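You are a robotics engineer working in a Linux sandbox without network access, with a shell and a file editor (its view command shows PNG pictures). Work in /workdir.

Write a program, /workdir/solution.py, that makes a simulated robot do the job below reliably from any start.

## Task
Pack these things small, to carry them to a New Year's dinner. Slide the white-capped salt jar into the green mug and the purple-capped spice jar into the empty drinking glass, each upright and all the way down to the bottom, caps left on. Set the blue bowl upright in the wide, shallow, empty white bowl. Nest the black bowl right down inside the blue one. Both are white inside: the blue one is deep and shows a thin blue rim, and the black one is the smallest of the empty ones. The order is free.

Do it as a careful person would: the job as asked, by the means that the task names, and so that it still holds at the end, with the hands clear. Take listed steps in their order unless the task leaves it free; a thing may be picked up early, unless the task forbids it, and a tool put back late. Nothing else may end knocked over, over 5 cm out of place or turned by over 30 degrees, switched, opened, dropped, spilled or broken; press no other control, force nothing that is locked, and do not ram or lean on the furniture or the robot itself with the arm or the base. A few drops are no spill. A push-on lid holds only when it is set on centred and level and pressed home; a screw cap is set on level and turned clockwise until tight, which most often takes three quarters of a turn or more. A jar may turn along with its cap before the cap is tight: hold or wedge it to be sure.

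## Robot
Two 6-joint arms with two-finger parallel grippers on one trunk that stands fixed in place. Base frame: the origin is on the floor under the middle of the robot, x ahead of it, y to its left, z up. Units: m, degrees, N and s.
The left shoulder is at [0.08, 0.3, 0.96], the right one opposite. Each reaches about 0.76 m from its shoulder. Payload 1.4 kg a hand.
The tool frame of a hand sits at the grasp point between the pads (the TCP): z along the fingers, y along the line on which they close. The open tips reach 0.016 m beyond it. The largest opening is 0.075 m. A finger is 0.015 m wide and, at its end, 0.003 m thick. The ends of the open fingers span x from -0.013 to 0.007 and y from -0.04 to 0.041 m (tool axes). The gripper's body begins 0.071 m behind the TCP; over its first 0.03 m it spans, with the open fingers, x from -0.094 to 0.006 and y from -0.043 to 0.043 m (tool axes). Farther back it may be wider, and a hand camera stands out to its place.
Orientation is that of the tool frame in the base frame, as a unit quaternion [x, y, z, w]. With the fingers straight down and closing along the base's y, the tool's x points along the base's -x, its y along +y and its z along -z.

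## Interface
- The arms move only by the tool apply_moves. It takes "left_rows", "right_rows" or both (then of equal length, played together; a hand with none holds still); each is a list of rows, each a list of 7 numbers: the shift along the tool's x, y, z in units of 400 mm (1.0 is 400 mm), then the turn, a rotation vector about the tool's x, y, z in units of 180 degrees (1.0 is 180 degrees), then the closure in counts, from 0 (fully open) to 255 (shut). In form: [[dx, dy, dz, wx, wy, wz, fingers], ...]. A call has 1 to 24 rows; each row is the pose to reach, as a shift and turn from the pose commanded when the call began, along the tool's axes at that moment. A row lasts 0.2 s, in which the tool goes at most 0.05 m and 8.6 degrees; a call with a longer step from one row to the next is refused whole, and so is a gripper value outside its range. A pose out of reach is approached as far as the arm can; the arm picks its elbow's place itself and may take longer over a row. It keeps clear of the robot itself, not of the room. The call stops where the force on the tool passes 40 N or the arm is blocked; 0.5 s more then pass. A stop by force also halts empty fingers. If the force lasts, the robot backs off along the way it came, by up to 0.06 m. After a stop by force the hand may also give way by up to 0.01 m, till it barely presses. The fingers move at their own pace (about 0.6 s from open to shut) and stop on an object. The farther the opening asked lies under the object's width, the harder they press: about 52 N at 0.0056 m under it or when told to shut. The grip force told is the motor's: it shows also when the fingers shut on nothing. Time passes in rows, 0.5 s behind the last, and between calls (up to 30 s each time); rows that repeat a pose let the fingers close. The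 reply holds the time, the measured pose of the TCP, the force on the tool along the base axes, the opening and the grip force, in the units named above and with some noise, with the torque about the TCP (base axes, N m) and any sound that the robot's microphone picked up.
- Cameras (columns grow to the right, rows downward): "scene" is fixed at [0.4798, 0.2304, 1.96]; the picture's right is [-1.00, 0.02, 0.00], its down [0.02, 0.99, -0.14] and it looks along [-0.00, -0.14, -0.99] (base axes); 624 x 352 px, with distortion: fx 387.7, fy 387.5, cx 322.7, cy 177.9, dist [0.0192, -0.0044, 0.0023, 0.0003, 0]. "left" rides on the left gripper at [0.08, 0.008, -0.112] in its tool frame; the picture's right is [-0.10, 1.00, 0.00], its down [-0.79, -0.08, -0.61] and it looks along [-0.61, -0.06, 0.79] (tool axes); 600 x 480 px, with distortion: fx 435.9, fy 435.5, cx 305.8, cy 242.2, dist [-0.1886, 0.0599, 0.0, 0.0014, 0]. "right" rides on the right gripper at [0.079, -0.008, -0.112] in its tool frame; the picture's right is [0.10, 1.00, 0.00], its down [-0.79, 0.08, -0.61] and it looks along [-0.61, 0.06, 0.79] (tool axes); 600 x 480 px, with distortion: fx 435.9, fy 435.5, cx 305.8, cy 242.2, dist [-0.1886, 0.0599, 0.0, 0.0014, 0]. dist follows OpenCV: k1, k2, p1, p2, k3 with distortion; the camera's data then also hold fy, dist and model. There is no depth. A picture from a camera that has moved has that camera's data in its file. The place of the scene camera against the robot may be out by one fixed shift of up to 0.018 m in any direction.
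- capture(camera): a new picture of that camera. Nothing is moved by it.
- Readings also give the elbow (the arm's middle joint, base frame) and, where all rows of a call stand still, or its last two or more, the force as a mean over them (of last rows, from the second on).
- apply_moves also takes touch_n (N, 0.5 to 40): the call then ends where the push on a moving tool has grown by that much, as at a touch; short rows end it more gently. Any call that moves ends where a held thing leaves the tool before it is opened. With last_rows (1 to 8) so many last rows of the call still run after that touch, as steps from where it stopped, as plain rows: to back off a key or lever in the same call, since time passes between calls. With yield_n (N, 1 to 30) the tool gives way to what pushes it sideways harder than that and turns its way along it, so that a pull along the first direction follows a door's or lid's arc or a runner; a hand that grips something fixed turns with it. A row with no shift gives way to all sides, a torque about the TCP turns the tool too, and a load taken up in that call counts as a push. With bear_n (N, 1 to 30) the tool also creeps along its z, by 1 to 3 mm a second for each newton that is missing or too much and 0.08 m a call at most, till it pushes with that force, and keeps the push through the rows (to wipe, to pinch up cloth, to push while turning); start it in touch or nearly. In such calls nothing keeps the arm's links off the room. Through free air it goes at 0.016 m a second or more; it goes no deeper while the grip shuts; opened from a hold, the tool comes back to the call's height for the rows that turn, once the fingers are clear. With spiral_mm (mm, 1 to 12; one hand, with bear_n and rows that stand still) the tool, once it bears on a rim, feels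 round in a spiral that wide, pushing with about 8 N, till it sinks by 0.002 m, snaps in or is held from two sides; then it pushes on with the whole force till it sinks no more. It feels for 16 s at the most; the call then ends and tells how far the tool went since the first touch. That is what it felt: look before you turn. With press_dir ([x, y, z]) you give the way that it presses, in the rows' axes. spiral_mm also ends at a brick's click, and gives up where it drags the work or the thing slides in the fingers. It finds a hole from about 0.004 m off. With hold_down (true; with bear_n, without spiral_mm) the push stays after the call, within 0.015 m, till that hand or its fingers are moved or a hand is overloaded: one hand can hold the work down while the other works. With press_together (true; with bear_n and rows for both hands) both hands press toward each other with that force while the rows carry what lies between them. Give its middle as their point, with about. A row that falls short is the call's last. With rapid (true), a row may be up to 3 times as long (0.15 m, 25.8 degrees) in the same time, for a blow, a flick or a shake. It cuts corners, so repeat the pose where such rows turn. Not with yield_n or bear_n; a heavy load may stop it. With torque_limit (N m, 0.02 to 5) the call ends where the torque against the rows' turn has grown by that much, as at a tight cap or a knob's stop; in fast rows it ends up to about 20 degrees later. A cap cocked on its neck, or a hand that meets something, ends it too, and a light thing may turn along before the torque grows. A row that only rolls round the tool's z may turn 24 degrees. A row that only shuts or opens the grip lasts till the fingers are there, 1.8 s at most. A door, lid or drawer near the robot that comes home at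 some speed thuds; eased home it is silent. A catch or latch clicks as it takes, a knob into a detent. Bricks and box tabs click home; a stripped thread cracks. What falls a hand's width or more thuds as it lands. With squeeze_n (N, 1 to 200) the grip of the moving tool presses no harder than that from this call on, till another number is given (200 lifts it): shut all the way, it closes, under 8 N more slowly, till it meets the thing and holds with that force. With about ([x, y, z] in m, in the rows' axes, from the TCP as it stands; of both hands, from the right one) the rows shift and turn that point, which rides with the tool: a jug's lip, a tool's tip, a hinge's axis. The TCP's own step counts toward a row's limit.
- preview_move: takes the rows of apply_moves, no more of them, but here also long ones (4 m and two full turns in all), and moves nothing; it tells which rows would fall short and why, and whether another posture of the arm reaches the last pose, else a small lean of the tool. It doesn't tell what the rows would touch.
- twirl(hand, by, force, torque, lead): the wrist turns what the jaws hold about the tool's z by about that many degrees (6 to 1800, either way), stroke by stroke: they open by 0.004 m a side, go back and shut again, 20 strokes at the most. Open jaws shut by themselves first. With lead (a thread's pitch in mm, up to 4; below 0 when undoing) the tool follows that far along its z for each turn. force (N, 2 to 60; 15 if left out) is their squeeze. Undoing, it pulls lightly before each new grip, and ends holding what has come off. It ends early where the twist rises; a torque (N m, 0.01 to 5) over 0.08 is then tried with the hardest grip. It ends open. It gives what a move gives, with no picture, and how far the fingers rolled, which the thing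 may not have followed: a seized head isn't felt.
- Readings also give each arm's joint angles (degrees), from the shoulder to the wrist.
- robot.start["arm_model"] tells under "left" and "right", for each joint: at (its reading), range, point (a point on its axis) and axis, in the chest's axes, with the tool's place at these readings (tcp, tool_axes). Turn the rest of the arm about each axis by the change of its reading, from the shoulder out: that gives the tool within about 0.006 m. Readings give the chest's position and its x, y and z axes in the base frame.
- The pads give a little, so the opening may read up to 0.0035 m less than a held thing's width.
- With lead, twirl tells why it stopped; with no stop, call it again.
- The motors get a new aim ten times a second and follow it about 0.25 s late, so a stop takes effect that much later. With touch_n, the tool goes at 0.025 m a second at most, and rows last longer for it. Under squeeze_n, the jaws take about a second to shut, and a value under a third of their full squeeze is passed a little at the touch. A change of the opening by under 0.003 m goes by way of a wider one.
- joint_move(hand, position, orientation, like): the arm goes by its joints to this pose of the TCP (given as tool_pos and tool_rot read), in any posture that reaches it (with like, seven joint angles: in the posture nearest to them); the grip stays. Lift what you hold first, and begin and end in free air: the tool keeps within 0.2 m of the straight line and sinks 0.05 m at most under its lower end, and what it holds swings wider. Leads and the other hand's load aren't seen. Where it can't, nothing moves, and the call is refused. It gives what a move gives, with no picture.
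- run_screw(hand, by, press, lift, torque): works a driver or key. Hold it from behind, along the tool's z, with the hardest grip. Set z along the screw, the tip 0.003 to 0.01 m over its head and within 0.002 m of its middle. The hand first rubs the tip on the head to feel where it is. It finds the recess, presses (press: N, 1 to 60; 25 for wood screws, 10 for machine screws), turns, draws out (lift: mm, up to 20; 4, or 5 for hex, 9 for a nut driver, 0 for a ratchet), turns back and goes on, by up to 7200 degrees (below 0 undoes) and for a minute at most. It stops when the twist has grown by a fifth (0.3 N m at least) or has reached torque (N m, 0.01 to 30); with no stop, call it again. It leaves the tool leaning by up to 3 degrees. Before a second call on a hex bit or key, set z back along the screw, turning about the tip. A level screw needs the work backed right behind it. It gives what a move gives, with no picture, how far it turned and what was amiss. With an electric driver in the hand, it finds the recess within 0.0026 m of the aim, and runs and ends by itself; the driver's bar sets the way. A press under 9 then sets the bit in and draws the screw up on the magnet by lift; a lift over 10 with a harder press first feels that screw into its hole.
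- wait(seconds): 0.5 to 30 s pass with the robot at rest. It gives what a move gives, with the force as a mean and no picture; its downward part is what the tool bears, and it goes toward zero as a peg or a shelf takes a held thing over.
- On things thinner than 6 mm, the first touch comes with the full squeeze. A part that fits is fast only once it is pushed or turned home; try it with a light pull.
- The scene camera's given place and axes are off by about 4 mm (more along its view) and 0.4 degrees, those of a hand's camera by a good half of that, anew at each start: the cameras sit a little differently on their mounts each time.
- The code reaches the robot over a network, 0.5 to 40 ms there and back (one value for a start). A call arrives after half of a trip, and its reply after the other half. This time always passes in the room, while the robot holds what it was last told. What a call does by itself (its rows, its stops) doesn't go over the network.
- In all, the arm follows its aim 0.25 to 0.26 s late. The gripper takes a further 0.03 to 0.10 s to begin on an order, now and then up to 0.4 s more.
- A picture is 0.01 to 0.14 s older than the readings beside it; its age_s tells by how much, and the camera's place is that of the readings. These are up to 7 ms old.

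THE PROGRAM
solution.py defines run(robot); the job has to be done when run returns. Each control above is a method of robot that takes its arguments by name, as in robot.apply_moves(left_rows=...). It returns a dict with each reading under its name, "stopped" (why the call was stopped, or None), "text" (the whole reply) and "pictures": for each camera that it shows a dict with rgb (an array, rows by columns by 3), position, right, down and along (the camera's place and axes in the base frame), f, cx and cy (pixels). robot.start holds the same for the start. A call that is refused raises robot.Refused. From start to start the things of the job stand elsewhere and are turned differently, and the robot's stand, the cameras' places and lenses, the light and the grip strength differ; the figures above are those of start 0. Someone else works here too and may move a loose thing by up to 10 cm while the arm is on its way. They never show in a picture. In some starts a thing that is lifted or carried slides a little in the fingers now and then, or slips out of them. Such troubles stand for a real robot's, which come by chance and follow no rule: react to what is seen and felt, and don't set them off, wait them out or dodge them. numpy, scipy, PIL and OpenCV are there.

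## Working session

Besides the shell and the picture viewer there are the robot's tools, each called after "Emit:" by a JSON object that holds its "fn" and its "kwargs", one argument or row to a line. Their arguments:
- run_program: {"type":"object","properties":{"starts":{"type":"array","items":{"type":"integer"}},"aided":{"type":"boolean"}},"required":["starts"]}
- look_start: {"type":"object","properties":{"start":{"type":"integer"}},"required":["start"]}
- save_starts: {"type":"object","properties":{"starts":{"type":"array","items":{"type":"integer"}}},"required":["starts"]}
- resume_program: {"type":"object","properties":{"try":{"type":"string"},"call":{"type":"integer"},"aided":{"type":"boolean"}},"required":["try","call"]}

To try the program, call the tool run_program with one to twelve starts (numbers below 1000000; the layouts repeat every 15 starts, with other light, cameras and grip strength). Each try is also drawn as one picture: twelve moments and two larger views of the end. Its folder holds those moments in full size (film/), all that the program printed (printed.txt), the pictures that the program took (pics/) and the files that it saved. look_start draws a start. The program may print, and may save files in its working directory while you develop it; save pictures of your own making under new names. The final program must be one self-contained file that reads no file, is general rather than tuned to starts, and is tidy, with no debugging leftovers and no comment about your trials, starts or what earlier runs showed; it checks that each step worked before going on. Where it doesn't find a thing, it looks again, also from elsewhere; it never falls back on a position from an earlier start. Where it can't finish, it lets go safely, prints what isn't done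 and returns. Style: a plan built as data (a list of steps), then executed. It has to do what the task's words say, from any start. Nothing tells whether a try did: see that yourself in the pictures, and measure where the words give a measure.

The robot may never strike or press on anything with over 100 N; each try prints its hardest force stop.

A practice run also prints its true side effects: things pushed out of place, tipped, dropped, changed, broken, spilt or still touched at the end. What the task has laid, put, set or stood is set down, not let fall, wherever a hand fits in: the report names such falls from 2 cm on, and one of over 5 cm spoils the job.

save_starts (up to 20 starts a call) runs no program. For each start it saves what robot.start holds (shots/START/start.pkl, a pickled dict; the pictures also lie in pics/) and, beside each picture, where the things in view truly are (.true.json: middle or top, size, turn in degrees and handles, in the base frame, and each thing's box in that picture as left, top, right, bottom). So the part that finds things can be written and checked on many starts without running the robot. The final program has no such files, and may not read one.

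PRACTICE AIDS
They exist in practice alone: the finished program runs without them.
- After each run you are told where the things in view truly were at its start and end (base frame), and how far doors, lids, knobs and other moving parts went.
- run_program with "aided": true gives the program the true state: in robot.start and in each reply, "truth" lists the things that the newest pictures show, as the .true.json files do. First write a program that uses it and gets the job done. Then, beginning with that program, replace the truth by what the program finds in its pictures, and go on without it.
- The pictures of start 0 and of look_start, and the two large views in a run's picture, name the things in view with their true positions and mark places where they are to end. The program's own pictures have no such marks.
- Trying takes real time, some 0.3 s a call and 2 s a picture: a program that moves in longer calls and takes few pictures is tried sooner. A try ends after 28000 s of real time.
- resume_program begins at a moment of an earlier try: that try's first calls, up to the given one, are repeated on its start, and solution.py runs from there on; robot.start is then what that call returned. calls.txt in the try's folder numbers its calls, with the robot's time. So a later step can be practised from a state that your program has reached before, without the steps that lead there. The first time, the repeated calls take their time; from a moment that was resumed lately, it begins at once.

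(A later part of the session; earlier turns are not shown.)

View /workdir/view/g0.png

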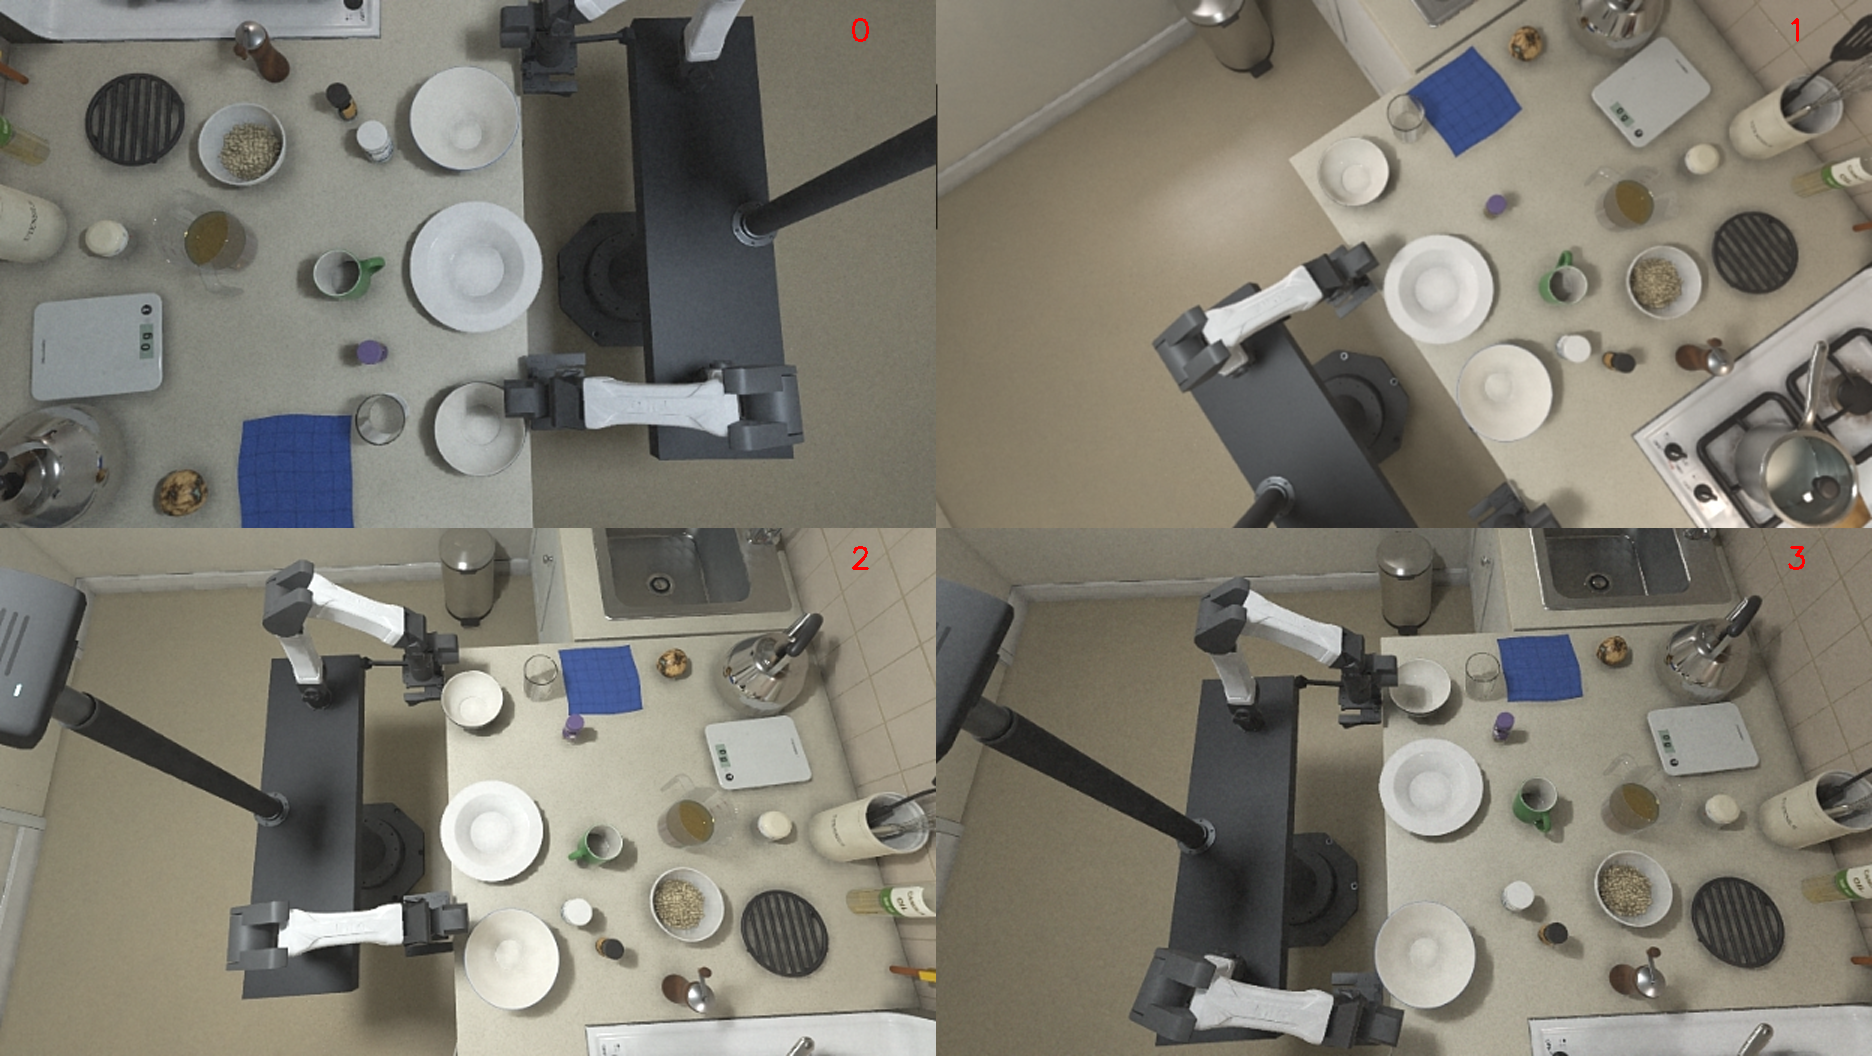

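View /workdir/view/g1.png

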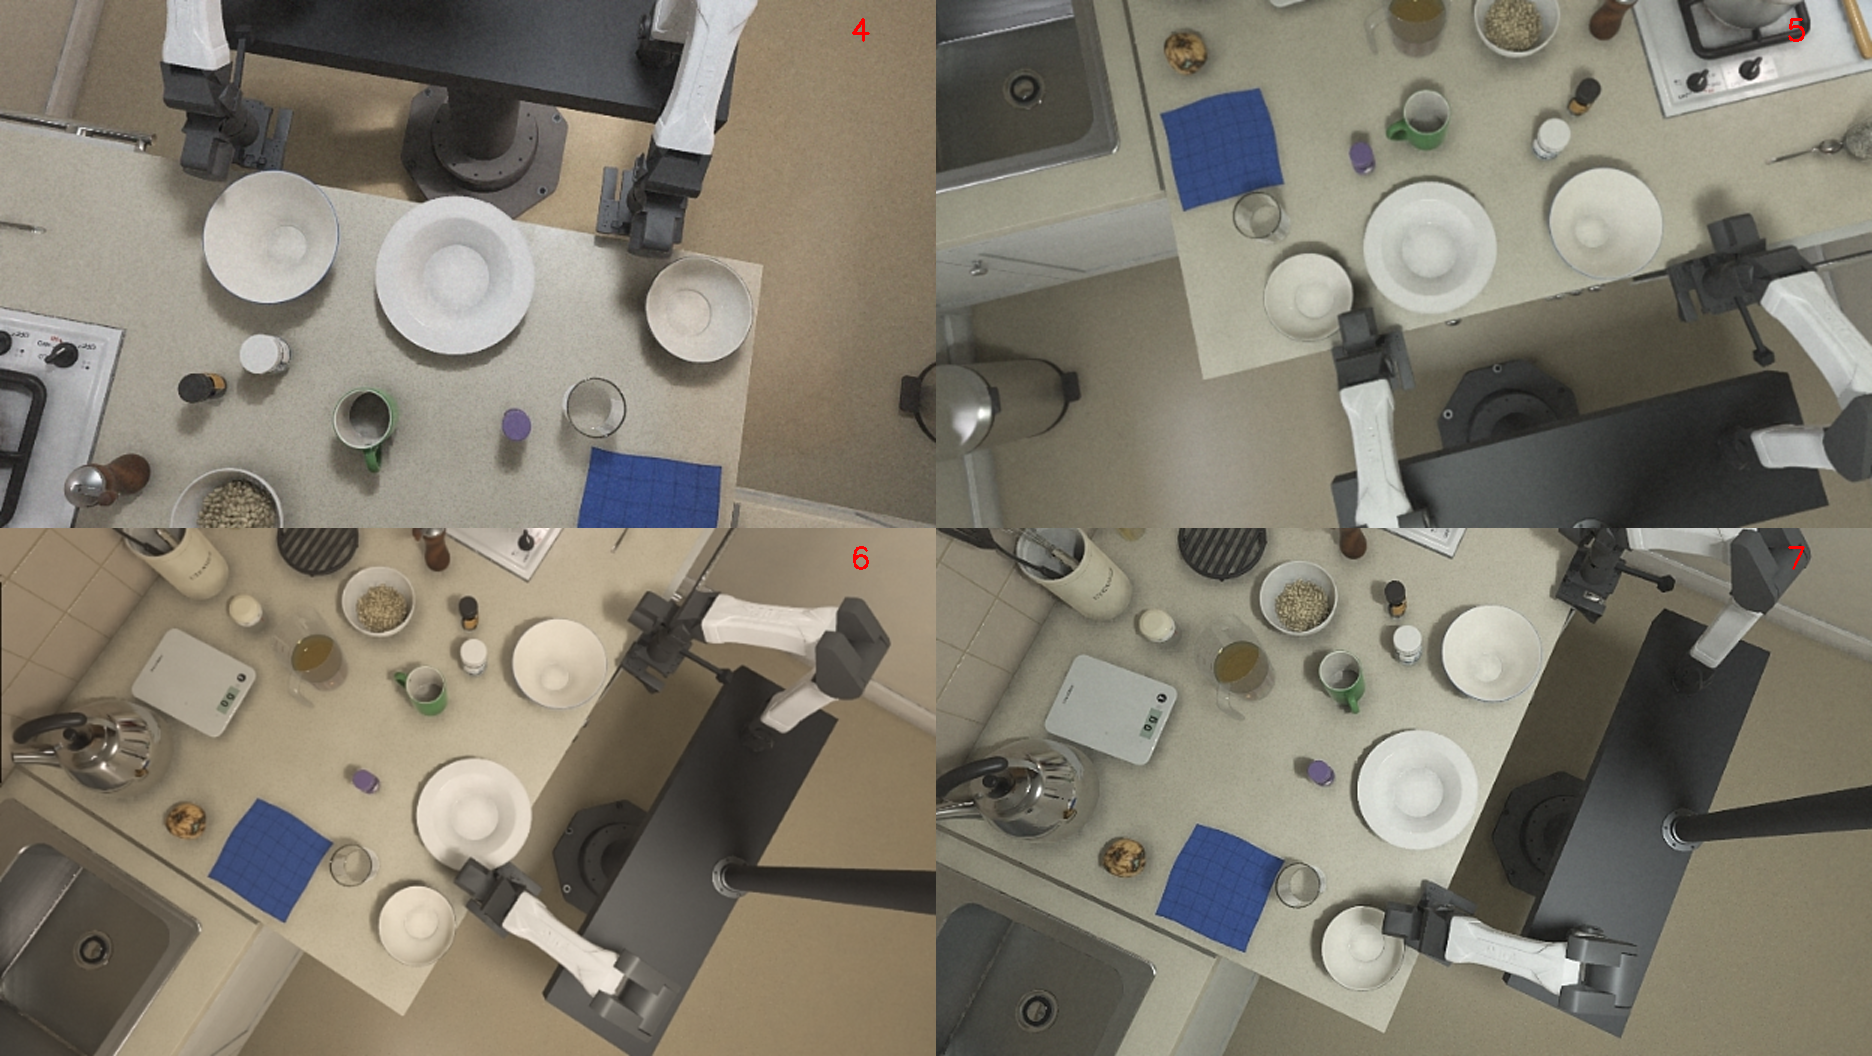

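View /workdir/view/g3.png

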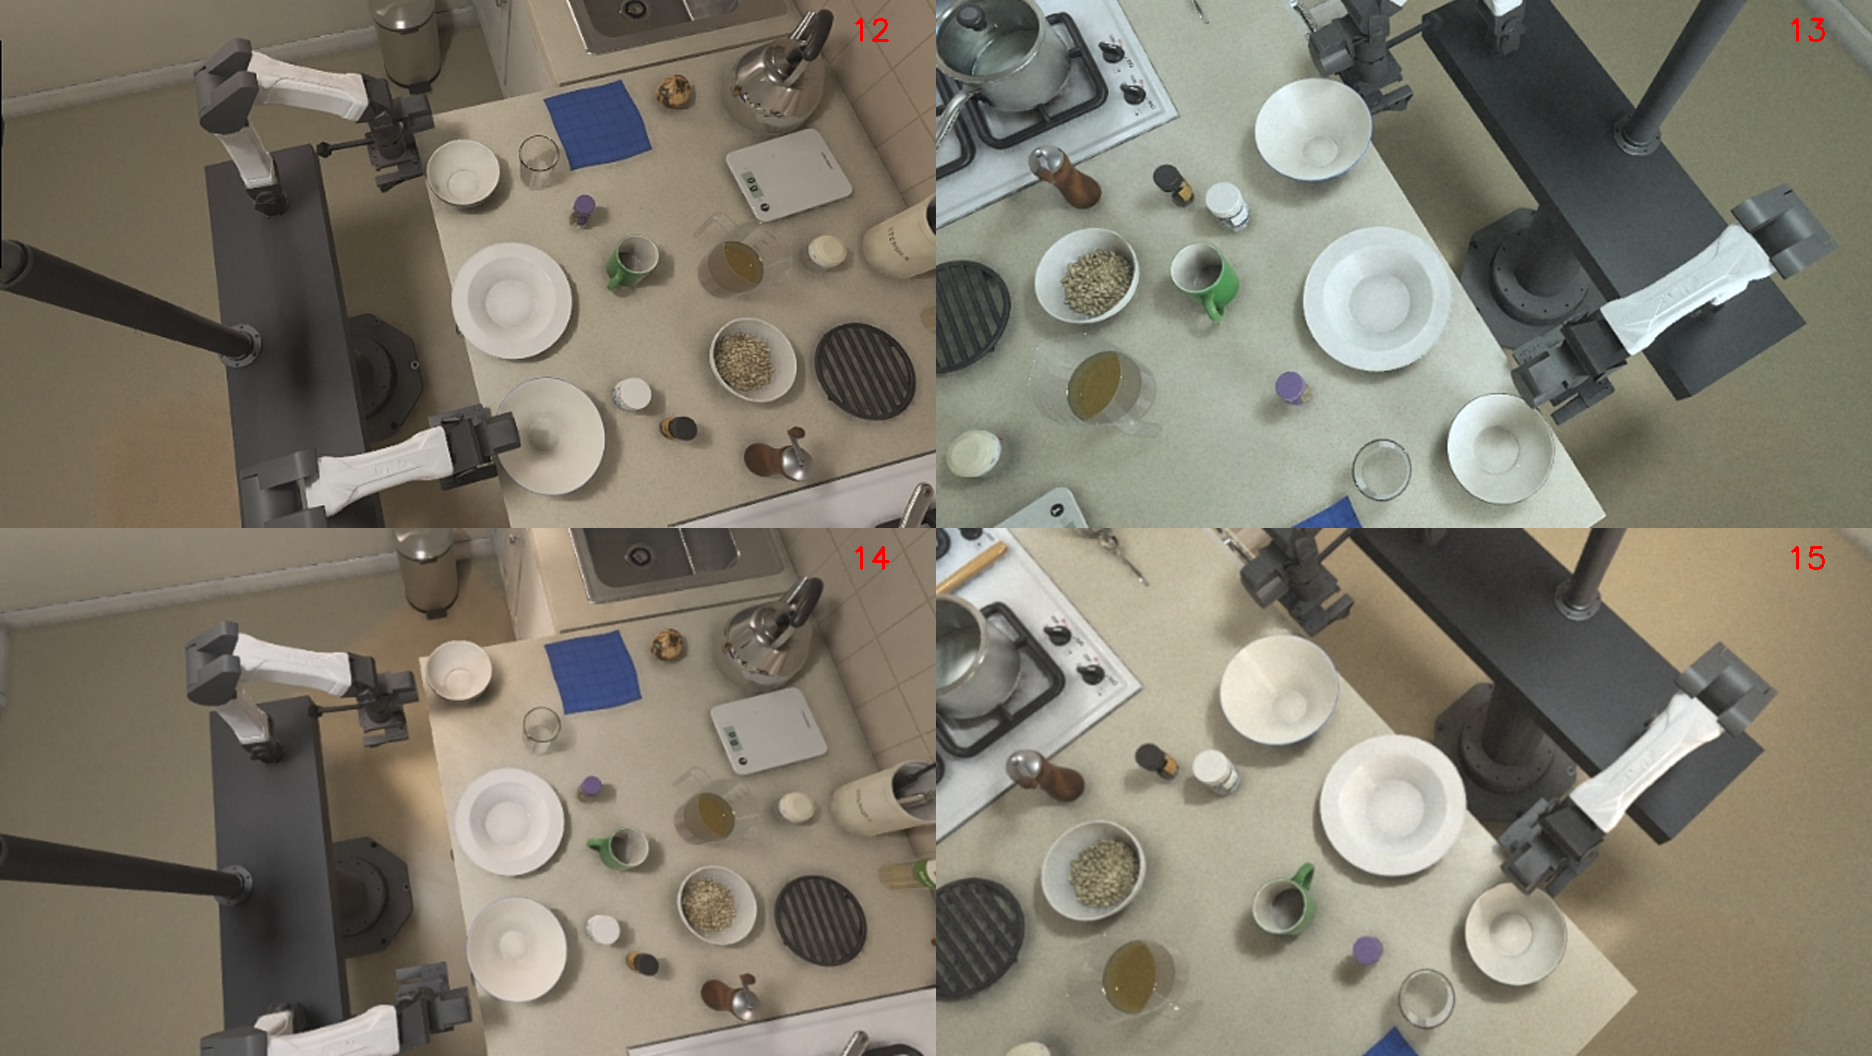

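```bash
mkdir -p /workdir/dev && cd /workdir/dev && cat > kin.py <<'EOF'
import numpy as np
from scipy.spatial.transform import Rotation as Rot
def rv(v): return Rot.from_rotvec(v).as_matrix()
def rot_axis(a,t):
    K=np.array([[0,-a[2],a[1]],[a[2],0,-a[0]],[-a[1],a[0],0]])
    return np.eye(3)+np.sin(t)*K+(1-np.cos(t))*K@K
J=[0,1,3,4,5,6]
class Kin:
    def __init__(s,start,side):
        m=start['arm_model'][side]; c=np.array(start['chest position'])
        s.q0=np.radians(np.array(m['at'])[J]); s.rng=np.radians(np.array(m['range'])[J])
        s.pt=np.array(m['point'])[J]+c; s.ax=np.array(m['axis'])[J]; s.ax/=np.linalg.norm(s.ax,axis=1)[:,None]
        s.p0=np.array(m['tcp'])+c; u,_,v=np.linalg.svd(np.array(m['tool_axes']).T); s.R0=u@v
    def fk(s,q,full=False):
        R=np.eye(3); t=np.zeros(3); P=[];A=[]
        for i in range(6):
            P.append(R@s.pt[i]+t); A.append(R@s.ax[i])
            Ri=rot_axis(s.ax[i],q[i]-s.q0[i]); t=t+R@(s.pt[i]-Ri@s.pt[i]); R=R@Ri
        p=R@s.p0+t
        if full: return p,R@s.R0,np.array(P),np.array(A)
        return p,R@s.R0
    def ik(s,p,R,q=None,it=60):
        if q is None:
            yaw=np.arctan2(p[1]-s.pt[0][1],p[0]-s.pt[0][0])*s.ax[0][2]
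            q=np.array([yaw,0.6,1.4,0.,np.pi/2,0])
        q=q.copy()
        for _ in range(it):
            pp,RR,P,A=s.fk(q,True)
            e=np.r_[p-pp,0.2*Rot.from_matrix(R@RR.T).as_rotvec()]
            if np.linalg.norm(e)<1e-5: break
            Jm=np.vstack([np.cross(A,pp-P).T,0.2*A.T])
            dq=np.linalg.solve(Jm.T@Jm+1e-4*np.eye(6),Jm.T@e)
            dq*=min(1,0.4/np.abs(dq).max())
            q=np.clip(q+dq,s.rng[:,0],s.rng[:,1]); q[2]=max(q[2],np.radians(14.5))
        return q,np.linalg.norm(e)
def tool(yaw,pitch,roll=0):
    """yaw heading, pitch forward from straight down, roll about tool z (deg)"""
    R0=np.diag([-1.,1,-1])
    return rv([0,0,np.radians(yaw)])@rv([0,-np.radians(pitch),0])@R0@rv([0,0,np.radians(roll)])
EOF
cat > feas.py <<'EOF'
import pickle,json,numpy as np
from kin import *
def minpitch(k,xy,z,tip=0.008):
    h=np.degrees(np.arctan2(xy[1]-k.pt[0][1],xy[0]-k.pt[0][0]))
    for th in range(0,112,2):
        R=tool(h,th); p=np.r_[xy,z]-tip*R[:,2]
        q,e=k.ik(p,R)
        if e<5e-4 and q[2]>np.radians(24): return th
    return None
for s in range(15):
    d=pickle.load(open(f'../shots/{s}/start.pkl','rb'))
    t={x['name']:x for x in json.load(open(f'../shots/{s}/pics/000_scene.true.json'))['things']}
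    K={a:Kin(d,a) for a in('left','right')}
    m=t['mug']; mug=np.array(m['centre'][:2])-0.018*np.array([np.cos(np.radians(m['yaw'])),np.sin(np.radians(m['yaw']))])
    out=f'{s:2d} '
    for n,xy,zs in [('salt',t['coarse salt jar']['centre'][:2],[0.99]),('mug',mug,[1.02,1.10]),('garlic',t['garlic powder jar']['centre'][:2],[0.995]),('glass',t['tumbler']['centre'][:2],[1.01,1.10])]:
        out+=f'| {n} '
        for a in K:
            dd=np.hypot(*(np.array(xy)-K[a].pt[0][:2]))-0.02
            out+=f'{a[0]}:{dd:.3f} {[minpitch(K[a],np.array(xy),z) for z in zs] if dd<0.77 else "-"} '
    print(out)
EOF
python3 feas.py
```

```text
 0 | salt l:0.728 [78] r:0.606 [46] | mug l:0.666 [64, 72] r:0.750 [90, 104] | garlic l:0.589 [44] r:0.785 - | glass l:0.566 [42, 54] r:0.845 - 
 1 | salt l:0.700 [68] r:0.620 [50] | mug l:0.695 [70, 80] r:0.717 [76, 86] | garlic l:0.626 [52] r:0.821 - | glass l:0.614 [50, 62] r:0.985 - 
 2 | salt l:0.825 - r:0.585 [42] | mug l:0.787 - r:0.667 [64, 74] | garlic l:0.646 [56] r:0.755 [90] | glass l:0.556 [40, 52] r:0.788 - 
 3 | salt l:0.758 [92] r:0.595 [44] | mug l:0.705 [74, 82] r:0.715 [76, 86] | garlic l:0.608 [48] r:0.771 - | glass l:0.562 [40, 52] r:0.838 - 
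 4 | salt l:0.759 [92] r:0.595 [44] | mug l:0.721 [78, 88] r:0.696 [70, 80] | garlic l:0.629 [52] r:0.772 - | glass l:0.574 [42, 54] r:0.804 - 
 5 | salt l:0.700 [68] r:0.621 [50] | mug l:0.692 [70, 80] r:0.783 - | garlic l:0.629 [52] r:0.821 - | glass l:0.577 [44, 56] r:0.913 - 
 6 | salt l:0.700 [68] r:0.620 [50] | mug l:0.683 [68, 76] r:0.702 [72, 82] | garlic l:0.630 [52] r:0.827 - | glass l:0.563 [40, 52] r:0.882 - 
 7 | salt l:0.658 [58] r:0.574 [40] | mug l:0.677 [66, 76] r:0.697 [70, 80] | garlic l:0.584 [44] r:0.765 [100] | glass l:0.531 [34, 48] r:0.872 - 
 8 | salt l:0.758 [92] r:0.595 [44] | mug l:0.719 [78, 88] r:0.738 [84, 96] | garlic l:0.631 [52] r:0.759 [92] | glass l:0.575 [44, 54] r:0.862 - 
 9 | salt l:0.825 - r:0.585 [42] | mug l:0.760 [98, None] r:0.686 [68, 78] | garlic l:0.626 [52] r:0.735 [80] | glass l:0.570 [42, 54] r:0.810 - 
10 | salt l:0.825 - r:0.585 [42] | mug l:0.760 [98, None] r:0.704 [72, 82] | garlic l:0.622 [50] r:0.743 [84] | glass l:0.551 [38, 50] r:0.790 - 
11 | salt l:0.700 [68] r:0.621 [50] | mug l:0.688 [68, 78] r:0.750 [90, 104] | garlic l:0.636 [54] r:0.796 - | glass l:0.572 [42, 54] r:0.898 - 
12 | salt l:0.825 - r:0.585 [42] | mug l:0.753 [92, 108] r:0.712 [76, 86] | garlic l:0.648 [56] r:0.710 [72] | glass l:0.561 [40, 52] r:0.739 [84, 96] 
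13 | salt l:0.759 [92] r:0.595 [44] | mug l:0.770 - r:0.692 [70, 80] | garlic l:0.648 [56] r:0.751 [88] | glass l:0.567 [42, 54] r:0.810 - 
14 | salt l:0.829 - r:0.638 [54] | mug l:0.815 - r:0.744 [86, 98] | garlic l:0.724 [76] r:0.757 [92] | glass l:0.615 [50, 62] r:0.774 - 
```

```bash
cd /workdir/dev && cat > mv0.py <<'EOF'
import pickle,time
class Arm:
    def __init__(s,robot,side):
        s.r=robot; s.side=side; s.k=Kin(robot.start,side); s.upd(robot.start); s.grip=0
        s.cp,s.cR=s.p.copy(),s.R.copy()
    def upd(s,d):
        s.d=d; s.p=np.array(d[s.side+'_tool_pos']); s.R=Rot.from_quat(d[s.side+'_tool_rot']).as_matrix()
        s.q=np.array(d[s.side+'_joint angles'])[J]; s.F=np.array(d[s.side+'_contact_force']); s.w=d[s.side+'_grip_width']
    def go(s,p,R=None,step=0.04,ang=7,hold=0,**kw):
        if R is None: R=s.cR
        p=np.array(p,float)
        while True:
            dp=s.cR.T@(p-s.cp); w=Rot.from_matrix(s.cR.T@R).as_rotvec()
            n=int(max(1,np.ceil(np.linalg.norm(dp)/step),np.ceil(np.degrees(np.linalg.norm(w))/ang)))
            m=min(n,24-hold)
            rows=[[*(dp*i/n/0.4),*(w*i/n/np.pi),s.grip] for i in range(1,m+1)]
            rows+= [rows[-1]]*hold
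            d=s.r.apply_moves(**{s.side+'_rows':rows},**kw); s.upd(d)
            s.cp=s.cp+s.cR@dp*m/n; s.cR=s.cR@rv(w*m/n)
            print(s.side,'t',d['clock'],'cmd',s.cp.round(4),'err mm',((s.p-s.cp)*1e3).round(1),'deg',np.degrees(Rot.from_matrix(s.R@s.cR.T).as_rotvec()).round(2),'F',s.F,'w',s.w,'q',s.q,d['stopped'],list(d['pictures']))
            if m==n or d['stopped']: return d
LOG=[]
def snap(robot,cam,tag=''):
    d=robot.capture(camera=cam); d['tag']=tag; LOG.append(d); return d
def dump(robot):
    pickle.dump({'start':robot.start,'log':LOG},open('log.pkl','wb'))
EOF
cat > e1.py <<'EOF'
def run(robot):
    import os
    print(os.getcwd(), os.path.exists('/workdir/dev/kin.py'))
    print(robot.start.get('truth'))
    L,Rr=Arm(robot,'left'),Arm(robot,'right')
    for a in (L,Rr):
        d=a.go(a.cp+[-0.03,0,0.02]); print(d['text']); print(d.keys())
        a.go(a.cp+[0,0,0.22])
    snap(robot,'scene')
    for a,sg in ((L,1),(Rr,-1)):
        for (x,y,z,h,th,ro) in [(0.3,0.3,1.15,0,0,0),(0.3,0.3,1.15,-20,10,0),(0.35,0.2,1.15,-30,0,0),(0.42,0.2,1.15,-20,20,0),(0.5,0.2,1.12,-15,30,0),(0.55,0.2,1.10,-15,45,0),(0.4,0.2,1.12,-15,25,90),(0.4,0.2,1.12,-15,25,-90),(0.4,0.35,1.15,0,10,0)]:
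            a.go([x,y*sg,z],tool(h*sg,th,ro*sg)); snap(robot,a.side,'cal')
    Rr.go([0.55,-0.15,1.2],tool(15,90))
    L.go([0.45,0.1,1.2],tool(-70,52))
    snap(robot,'left','side'); snap(robot,'right','own'); snap(robot,'scene')
    Rr.grip=255; Rr.go(Rr.cp,hold=4)
    snap(robot,'left','side'); snap(robot,'right','own')
    dump(robot)
EOF
cat kin.py mv0.py e1.py > ../solution.py
```

```text
(no output)
```

Emit:
{"fn": "run_program", "kwargs": {
  "starts": [0],
  "aided": true
}}

```text
start 0: the program ran to its end; ended at 51 s after 51 calls; force stops 0; side effects: serving bowl tipped; serving bowl was dropped, not set down; picture: runs/002_start0/film.png
truly, at the start (base frame, m): coarse salt jar middle [0.665, -0.14, 0.954], turned -90.0 degrees; mug middle [0.7, 0.095, 0.961], turned -161.0 degrees; garlic powder jar middle [0.665, 0.231, 0.957], turned -162.0 degrees; tumbler middle [0.645, 0.337, 0.96], turned -78.0 degrees; noodle bowl middle [0.505, -0.168, 0.956], turned -72.0 degrees; pasta bowl middle [0.489, 0.086, 0.936], turned -180.0 degrees; cereal bowl middle [0.487, 0.357, 0.948], turned -95.0 degrees; top drawer middle [0.628, -0.199, 0.784], slid to 0.0 (shut 0.0, open 0.475); garlic powder cap middle [0.665, 0.231, 0.995], turned -162.0 degrees; pan cupboard door middle [0.429, 0.291, 0.513], turned to 0.0 degrees (shut 0.0, open 108.0); coarse salt cap middle [0.665, -0.14, 0.989], turned -90.0 degrees; second drawer middle [0.628, -0.199, 0.639], slid to 0.0 (shut 0.0, open 0.475); black pepper jar middle [0.725, -0.215, 0.957], turned -70.0 degrees; rear left burner knob middle [0.719, -0.443, 0.925], turned to 0.0 degrees (shut 0.0, open 150.0); black pepper cap middle [0.725, -0.215, 0.995], turned -70.0 degrees
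truly, at the end (base frame, m): coarse salt jar middle [0.665, -0.14, 0.954], turned -90.0 degrees; mug middle [0.7, 0.095, 0.961], turned -161.0 degrees; garlic powder jar middle [0.665, 0.231, 0.957], turned -162.0 degrees; tumbler middle [0.645, 0.337, 0.96], turned -78.0 degrees; noodle bowl middle [0.315, -0.113, 0.053], turned -28.0 degrees; pasta bowl middle [0.489, 0.086, 0.936], turned -180.0 degrees; cereal bowl middle [0.487, 0.357, 0.948], turned -95.0 degrees; coarse salt cap middle [0.665, -0.14, 0.989], turned -90.0 degrees; black pepper cap middle [0.725, -0.215, 0.995], turned -70.0 degrees; black pepper jar middle [0.725, -0.215, 0.957], turned -70.0 degrees; garlic powder cap middle [0.665, 0.231, 0.995], turned -162.0 degrees; top drawer middle [0.628, -0.199, 0.784], slid to 0.0 (shut 0.0, open 0.475); pepper mill crank middle [0.865, -0.294, 1.047], turned to 0.0 degrees (shut 0.0, open 360.0); rear left burner knob middle [0.719, -0.443, 0.925], turned to 0.0 degrees (shut 0.0, open 150.0); pepper mill middle [0.865, -0.305, 0.974], turned -90.0 degrees; pea bowl middle [0.895, -0.135, 0.948], turned -90.0 degrees
truly, parts that move: top drawer slides from 0 (shut) to 475 (open) mm: 0 at the start, 0 to 0 on the way, 0 at the end; pan cupboard door turns from 0 (shut) to 108 (open) degrees: 0 at the start, 0 to 0 on the way, 0 at the end; second drawer slides from 0 (shut) to 475 (open) mm: 0 at the start, 0 to 0 on the way, 0 at the end; rear left burner knob turns from 0 (shut) to 150 (open) degrees: 0 at the start, 0 to 0 on the way, 0 at the end; oven mode dial turns from 0 (shut) to 270 (open) degrees: 0 at the start, 0 to 0 on the way, 0 at the end; pepper mill crank turns from 0 (shut) to 360 (open) degrees: 0 at the start, 0 to 0 on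 the way, 0 at the end; front left burner knob turns from 0 (shut) to 150 (open) degrees: 0 at the start, 0 to 0 on the way, 0 at the end
w 0.075 q [  7.4  -8.5 111.1  51.2  86.9  69.9] None []
left t 20.8 cmd [0.4  0.2  1.12] err mm [ -24.1    8.6 -113.4] deg [-0.34 -1.48  0.66] F [ 0.7 -0.9  2.1] w 0.075 q [  6.8 -10.5 113.8  50.4  86.6  83.2] None []
left t 23.6 cmd [0.4  0.35 1.15] err mm [ -27.5    6.9 -115.2] deg [-1.1  -1.93  0.71] F [2.9 1.2 2. ] w 0.075 q [-10.6  10.2  80.   78.3  86.9  -9.5] None []
right t 24.3 cmd [ 0.3  -0.3   1.15] err mm [-2.380e+01  1.000e-01 -1.148e+02] deg [ 0.34 -0.46  0.  ] F [-3.1 -0.4 -2.1] w 0.075 q [-0.2 -1.8 93.7 87.7 89.7 -0.2] None []
right t 25.7 cmd [ 0.3  -0.3   1.15] err mm [ -21.9   -1.7 -113.5] deg [ 0.07 -0.23 -0.47] F [ 0.5 -0.8  0.8] w 0.075 q [  0.8 -10.1  99.9  80.5  86.7 -18.5] None []
right t 26.9 cmd [ 0.35 -0.2   1.15] err mm [ -27.3   -9.3 -115.3] deg [ 1.22 -1.45 -0.93] F [-6.  -3.8 -4.2] w 0.075 q [20.1 10.4 80.3 87.4 89.4 -9. ] None []
right t 28.3 cmd [ 0.42 -0.2   1.15] err mm [ -25.6   -9.6 -114.3] deg [ 0.26 -0.89 -0.68] F [5.5 1.9 3.2] w 0.075 q [14.9  7.7 83.7 67.8 88.4 -4.2] None []
right t 29.5 cmd [ 0.5  -0.2   1.12] err mm [ -27.5   -9.3 -106.9] deg [ 0.72 -1.62 -0.47] F [-5.5 -0.8 -1.9] w 0.075 q [12.  13.7 84.5 50.1 88.4 -2. ] None []
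right t 30.6 cmd [ 0.55 -0.2   1.1 ] err mm [ -23.4   -4.4 -103.9] deg [ 1.5  -2.14 -0.19] F [3.9 2.7 3.4] w 0.0749 q [10.4 12.9 96.8 23.  86.1 -2.4] None []
right t 34.0 cmd [ 0.4  -0.2   1.12] err mm [ -12.8   -5.2 -106.5] deg [ 1.95 -4.13 -1.04] F [4.7 0.8 1.7] w 0.0748 q [ 25.9  -9.6 112.6  47.9  95.  -79.2] None []
right t 39.3 cmd [ 0.4  -0.2   1.12] err mm [ -15.2   -9.8 -105.3] deg [ 0.19 -3.97 -0.89] F [5.4 0.6 4.4] w 0.0749 q [  7.2  -8.7 110.2  49.7  87.3  69.7] None []
right t 40.3 cmd [ 0.4  -0.2   1.12] err mm [ -14.5   -9.6 -104.4] deg [ 0.42 -4.25 -1.21] F [5.3 0.6 4.1] w 0.0748 q [  6.6 -10.8 113.1  48.7  87.   83.5] None []
right t 43.0 cmd [ 0.4  -0.35  1.15] err mm [ -28.5   -7.3 -113.8] deg [ 1.   -1.71 -0.95] F [-0.5  0.7 -1.7] w 0.075 q [-10.7  10.3  79.5  78.8  87.1  -9.3] None []
right t 46.0 cmd [ 0.55 -0.15  1.2 ] err mm [ -26.7  -12.7 -103.1] deg [ 1.29 -1.71 -0.62] F [-0.2 -0.3  2.5] w 0.075 q [ 17.5  -3.  127.9 -36.9  93.1   0.7] None []
left t 49.1 cmd [0.45 0.1  1.2 ] err mm [ -27.2   13.8 -111.7] deg [-0.44 -1.21  1.5 ] F [-6.1  2.1 -3.9] w 0.075 q [ 15.4   4.7  85.7  50.7  51.  -39.3] None []
right t 51.2 cmd [ 0.55 -0.15  1.2 ] err mm [ -26.3  -12.1 -104. ] deg [ 1.06 -1.82 -0.87] F [-0.2 -0.5  1. ] w 0.0 q [ 17.7  -2.7 127.9 -37.2  93.6   0.4] None []
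```

```bash
cd /workdir; ls runs/002_start0 runs/002_start0/pics | head -60; cut -c1-330 runs/002_start0/printed.txt | head -56; head -5 runs/002_start0/calls.txt | cut -c1-300
```

```text
runs/002_start0:
calls.txt
film
film.png
log.pkl
pics
printed.txt
solution.py

runs/002_start0/pics:
000_left.json
000_left.png
000_right.json
000_right.png
000_scene.json
000_scene.png
005_scene.json
005_scene.png
007_left.json
007_left.png
009_left.json
009_left.png
011_left.json
011_left.png
013_left.json
013_left.png
016_left.json
016_left.png
018_left.json
018_left.png
020_left.json
020_left.png
024_left.json
024_left.png
026_left.json
026_left.png
028_right.json
028_right.png
031_right.json
031_right.png
033_right.json
033_right.png
035_right.json
035_right.png
037_right.json
037_right.png
039_right.json
039_right.png
042_right.json
042_right.png
046_right.json
046_right.png
048_right.json
048_right.png
052_left.json
052_left.png
053_right.json
053_right.png
054_scene.json
054_scene.png
/workdir/runs/002_start0 True
[{'name': 'coarse salt jar', 'centre': [0.665, -0.14, 0.954], 'size': [0.054, 0.054, 0.08], 'yaw': -90.0, 'tilt': 0, 'foot_top_z': [0.914, 0.994]}, {'name': 'mug', 'centre': [0.7, 0.095, 0.961], 'size': [0.116, 0.078, 0.095], 'yaw': -161.0, 'tilt': 0, 'foot_top_z': [0.914, 1.009], 'handles': [[0.649, 0.078, 0.969]]}, {'name': 'g
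left t 0.8 cmd [0.2773 0.3001 0.9049] err mm [2.8 0.2 0.4] deg [ 0.11 -0.34  0.12] F [ 3.2 -0.7  1. ] w 0.075 q [ -0.3   0.2 121.5  57.5  89.6  -0.3] None []
clock: 0.8
left_tool_pos: [0.2801, 0.3003, 0.9053]
left_tool_rot: [-0.001, 1.0, -0.003, 0.006]
left_contact_force: [3.2, -0.7, 1.0]
left_moment: [0.02, -0.02, 0.01]
left_grip_width: 0.075
left_gripper_force: 0.1
left_joint angles: [-0.3, 0.2, 0.0, 121.5, 57.5, 89.6, -0.3]
left_elbow: [0.0809, 0.3002, 1.224]
right_tool_pos: [0.3064, -0.3004, 0.8847]
right_tool_rot: [0.001, 1.0, 0.003, 0.003]
right_contact_force: [-0.8, -0.4, 0.0]
right_moment: [0.04, -0.04, -0.01]
right_grip_width: 0.075
right_gripper_force: 0.1
right_joint angles: [-0.3, 7.9, 0.0, 118.4, 53.5, 89.7, -0.2]
right_elbow: [0.1161, -0.2999, 1.2218]
left joints allow a turn about the tool's z of: [120.0, -120.0]
chest position: [0.0001, -0.0, 0.9599]
chest axes: [[1.0, 0.0, 0.0], [0.0, 1.0, 0.0], [0.0, 0.0, 1.0]]
dict_keys(['stopped', 'text', 'clock', 'left_tool_pos', 'left_tool_rot', 'left_contact_force', 'left_moment', 'left_grip_width', 'left_gripper_force', 'left_joint angles', 'left_elbow', 'right_tool_pos', 'right_tool_rot', 'right_contact_force', 'right_moment', 'right_grip_width', 'right_gripper_force', 'right_joint angles', 'rig
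left t 2.1 cmd [0.2773 0.3001 1.1249] err mm [ -2.6  -0.2 -90.2] deg [0.11 0.   0.11] F [-2.5  0.5 -2.5] w 0.075 q [-0.3 -2.1 94.2 87.6 89.6 -0.2] None []
right t 2.8 cmd [ 0.2764 -0.3002  0.9047] err mm [ 3.  -0.1 -0.7] deg [-0.   -0.11 -0.  ] F [3.8 0.  1. ] w 0.075 q [ -0.2   0.4 121.7  57.4  89.7  -0.2] None []
clock: 2.8
left_tool_pos: [0.2748, 0.2999, 1.0348]
left_tool_rot: [-0.001, 1.0, -0.003, 0.003]
left_contact_force: [-2.2, -0.4, -2.0]
left_moment: [-0.02, -0.02, 0.03]
left_grip_width: 0.075
left_gripper_force: 0.1
left_joint angles: [-0.3, -2.1, 0.0, 94.2, 87.6, 89.6, -0.2]
left_elbow: [0.0701, 0.2999, 1.224]
right_tool_pos: [0.2794, -0.3003, 0.904]
right_tool_rot: [0.0, 1.0, 0.003, 0.004]
right_contact_force: [3.8, 0.0, 1.0]
right_moment: [0.01, -0.06, 0.02]
right_grip_width: 0.075
right_gripper_force: 0.0
right_joint angles: [-0.2, 0.4, 0.0, 121.7, 57.4, 89.7, -0.2]
right_elbow: [0.0821, -0.3, 1.2241]
right joints allow a turn about the tool's z of: [120.0, -120.0]
chest position: [0.0001, -0.0, 0.9599]
chest axes: [[1.0, 0.0, 0.0], [0.0, 1.0, 0.0], [0.0, 0.0, 1.0]]
dict_keys(['stopped', 'text', 'clock', 'left_tool_pos', 'left_tool_rot', 'left_contact_force', 'left_moment', 'left_grip_width', 'left_gripper_force', 'left_joint angles', 'left_elbow', 'right_tool_pos', 'right_tool_rot', 'right_contact_force', 'right_moment', 'right_grip_width', 'right_gripper_force', 'right_joint angles', 'rig
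right t 4.2 cmd [ 0.2764 -0.3002  1.1247] err mm [ -2.1   0.2 -90.3] deg [0. 0. 0.] F [-3.8 -0.4 -2.6] w 0.075 q [-0.2 -2.2 94.3 87.6 89.7 -0.2] None []
left t 4.9 cmd [0.3  0.3  1.15] err mm [ -23.2    0.  -115. ] deg [-0.34 -0.57  0.11] F [-4.1 -1.2 -3.7] w 0.075 q [-0.3 -1.8 93.6 87.6 89.6 -0.2] None []
left t 6.3 cmd [0.3  0.3  1.15] err mm [ -21.2    1.8 -113.9] deg [ 0.02 -0.36  0.6 ] F [ 2.6 -0.5  3. ] w 0.075 q [  0.7 -10.1 100.   80.2  86.8 -18.5] None []
left t 7.5 cmd [0.35 0.2  1.15] err mm [ -25.5    8.9 -114. ] deg [-1.56 -1.84  1.04] F [-5.5  1.9 -3.8] w 0.075 q [19.9 10.6 79.8 87.4 89.2 -9. ] None []
left t 8.8 cmd [0.42 0.2  1.15] err mm [ -25.1   10.  -114.4] deg [-0.26 -1.25  0.34] F [ 4.7 -1.6  3.8] w 0.075 q [14.9  7.4 84.  67.3 88.5 -4.5] None []
left t 10.0 cmd [0.5  0.2  1.12] err mm [ -28.    10.4 -109.8] deg [-0.38 -1.19  0.3 ] F [-7.6  0.3 -4.5] w 0.075 q [11.9 14.  84.7 50.1 88.5 -2.3] None []
left t 11.1 cmd [0.55 0.2  1.1 ] err mm [ -23.6   10.  -110.7] deg [-0.34 -0.96  1.11] F [ 0.3 -1.3 -0.2] w 0.075 q [10.2 13.6 96.7 23.8 87.3 -2.5] None []
left t 14.5 cmd [0.4  0.2  1.12] err mm [ -21.9    7.6 -112.6] deg [-1.68 -1.79  1.21] F [ 3.8 -0.9  1.9] w 0.075 q [ 26.   -9.7 113.   50.   94.5 -78.6] None []
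left t 19.9 cmd [0.4  0.2  1.12] err mm [ -24.5    8.4 -113.6] deg [-0.39 -1.28  0.66] F [ 3.6 -0.8  2.5] w 0.075 q [  7.4  -8.5 111.1  51.2  86.9  69.9] None []
1 0.8 s apply_moves
2 2.1 s apply_moves
3 2.8 s apply_moves
4 4.2 s apply_moves
5 4.2 s capture
```

View /workdir/runs/002_start0/film.png

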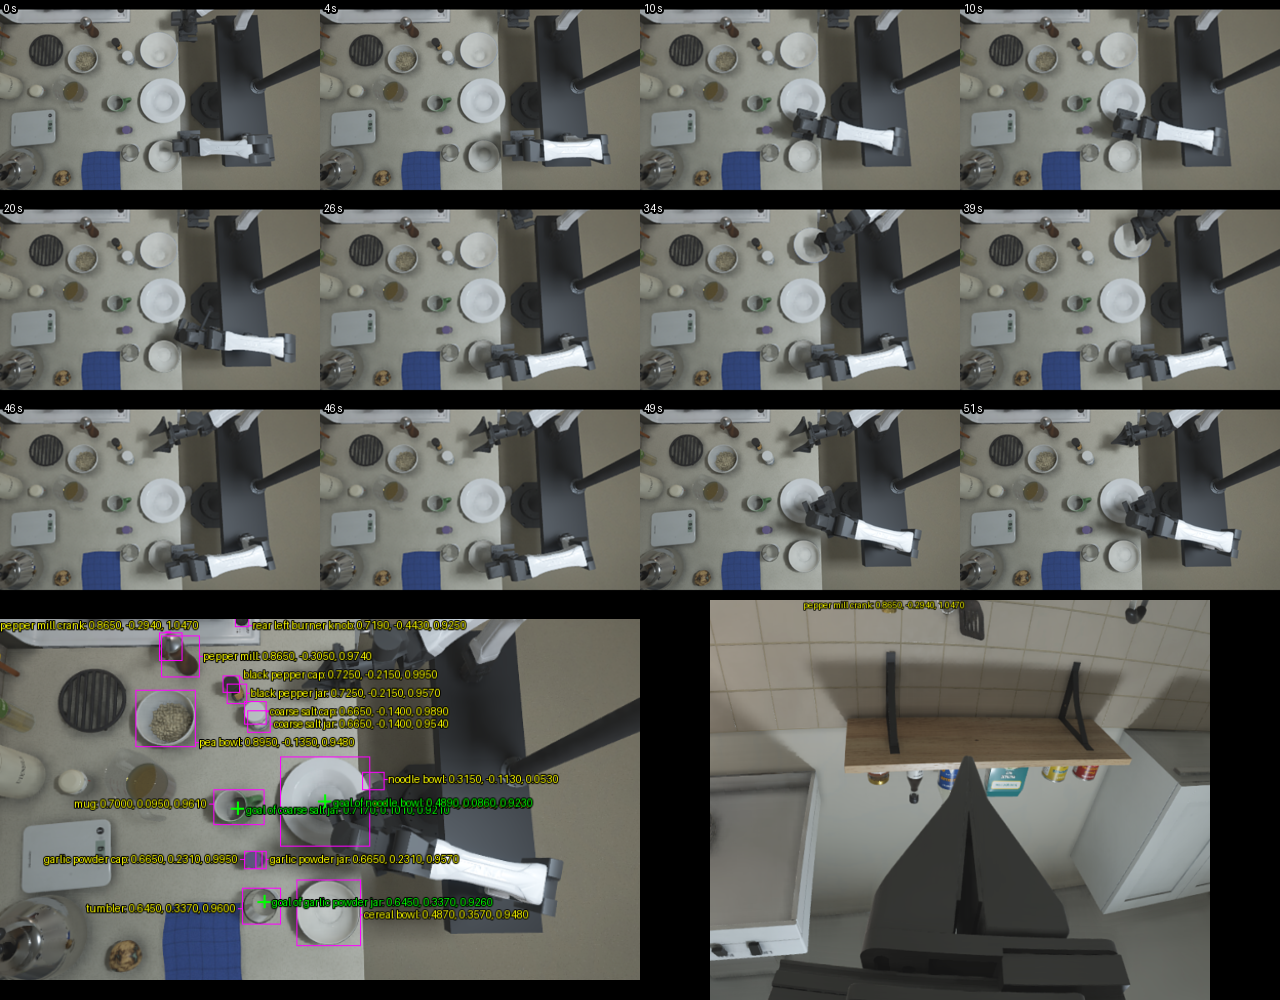

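```bash
cd /workdir; cat > dev/mont.py <<'EOF'
import sys,cv2,numpy as np
out=sys.argv[1]; cols=int(sys.argv[2]); sc=float(sys.argv[3]); ims=[]
for f in sys.argv[4:]:
    im=cv2.imread(f); im=cv2.resize(im,None,fx=sc,fy=sc,interpolation=cv2.INTER_AREA if sc<1 else cv2.INTER_CUBIC)
    cv2.putText(im,f.split('/')[-1][:-4],(5,15),0,0.5,(0,255,255),1); ims.append(im)
H=max(i.shape[0] for i in ims); W=max(i.shape[1] for i in ims)
ims=[cv2.copyMakeBorder(i,0,H-i.shape[0],0,W-i.shape[1],0) for i in ims]
while len(ims)%cols: ims.append(np.zeros_like(ims[0]))
cv2.imwrite(out,np.vstack([np.hstack(ims[i:i+cols]) for i in range(0,len(ims),cols)]))
EOF
P=runs/002_start0/pics; python3 dev/mont.py view/a.png 3 0.8 $P/007_left.png $P/013_left.png $P/016_left.png $P/018_left.png $P/020_left.png $P/052_left.png
```

```text
(no output)
```

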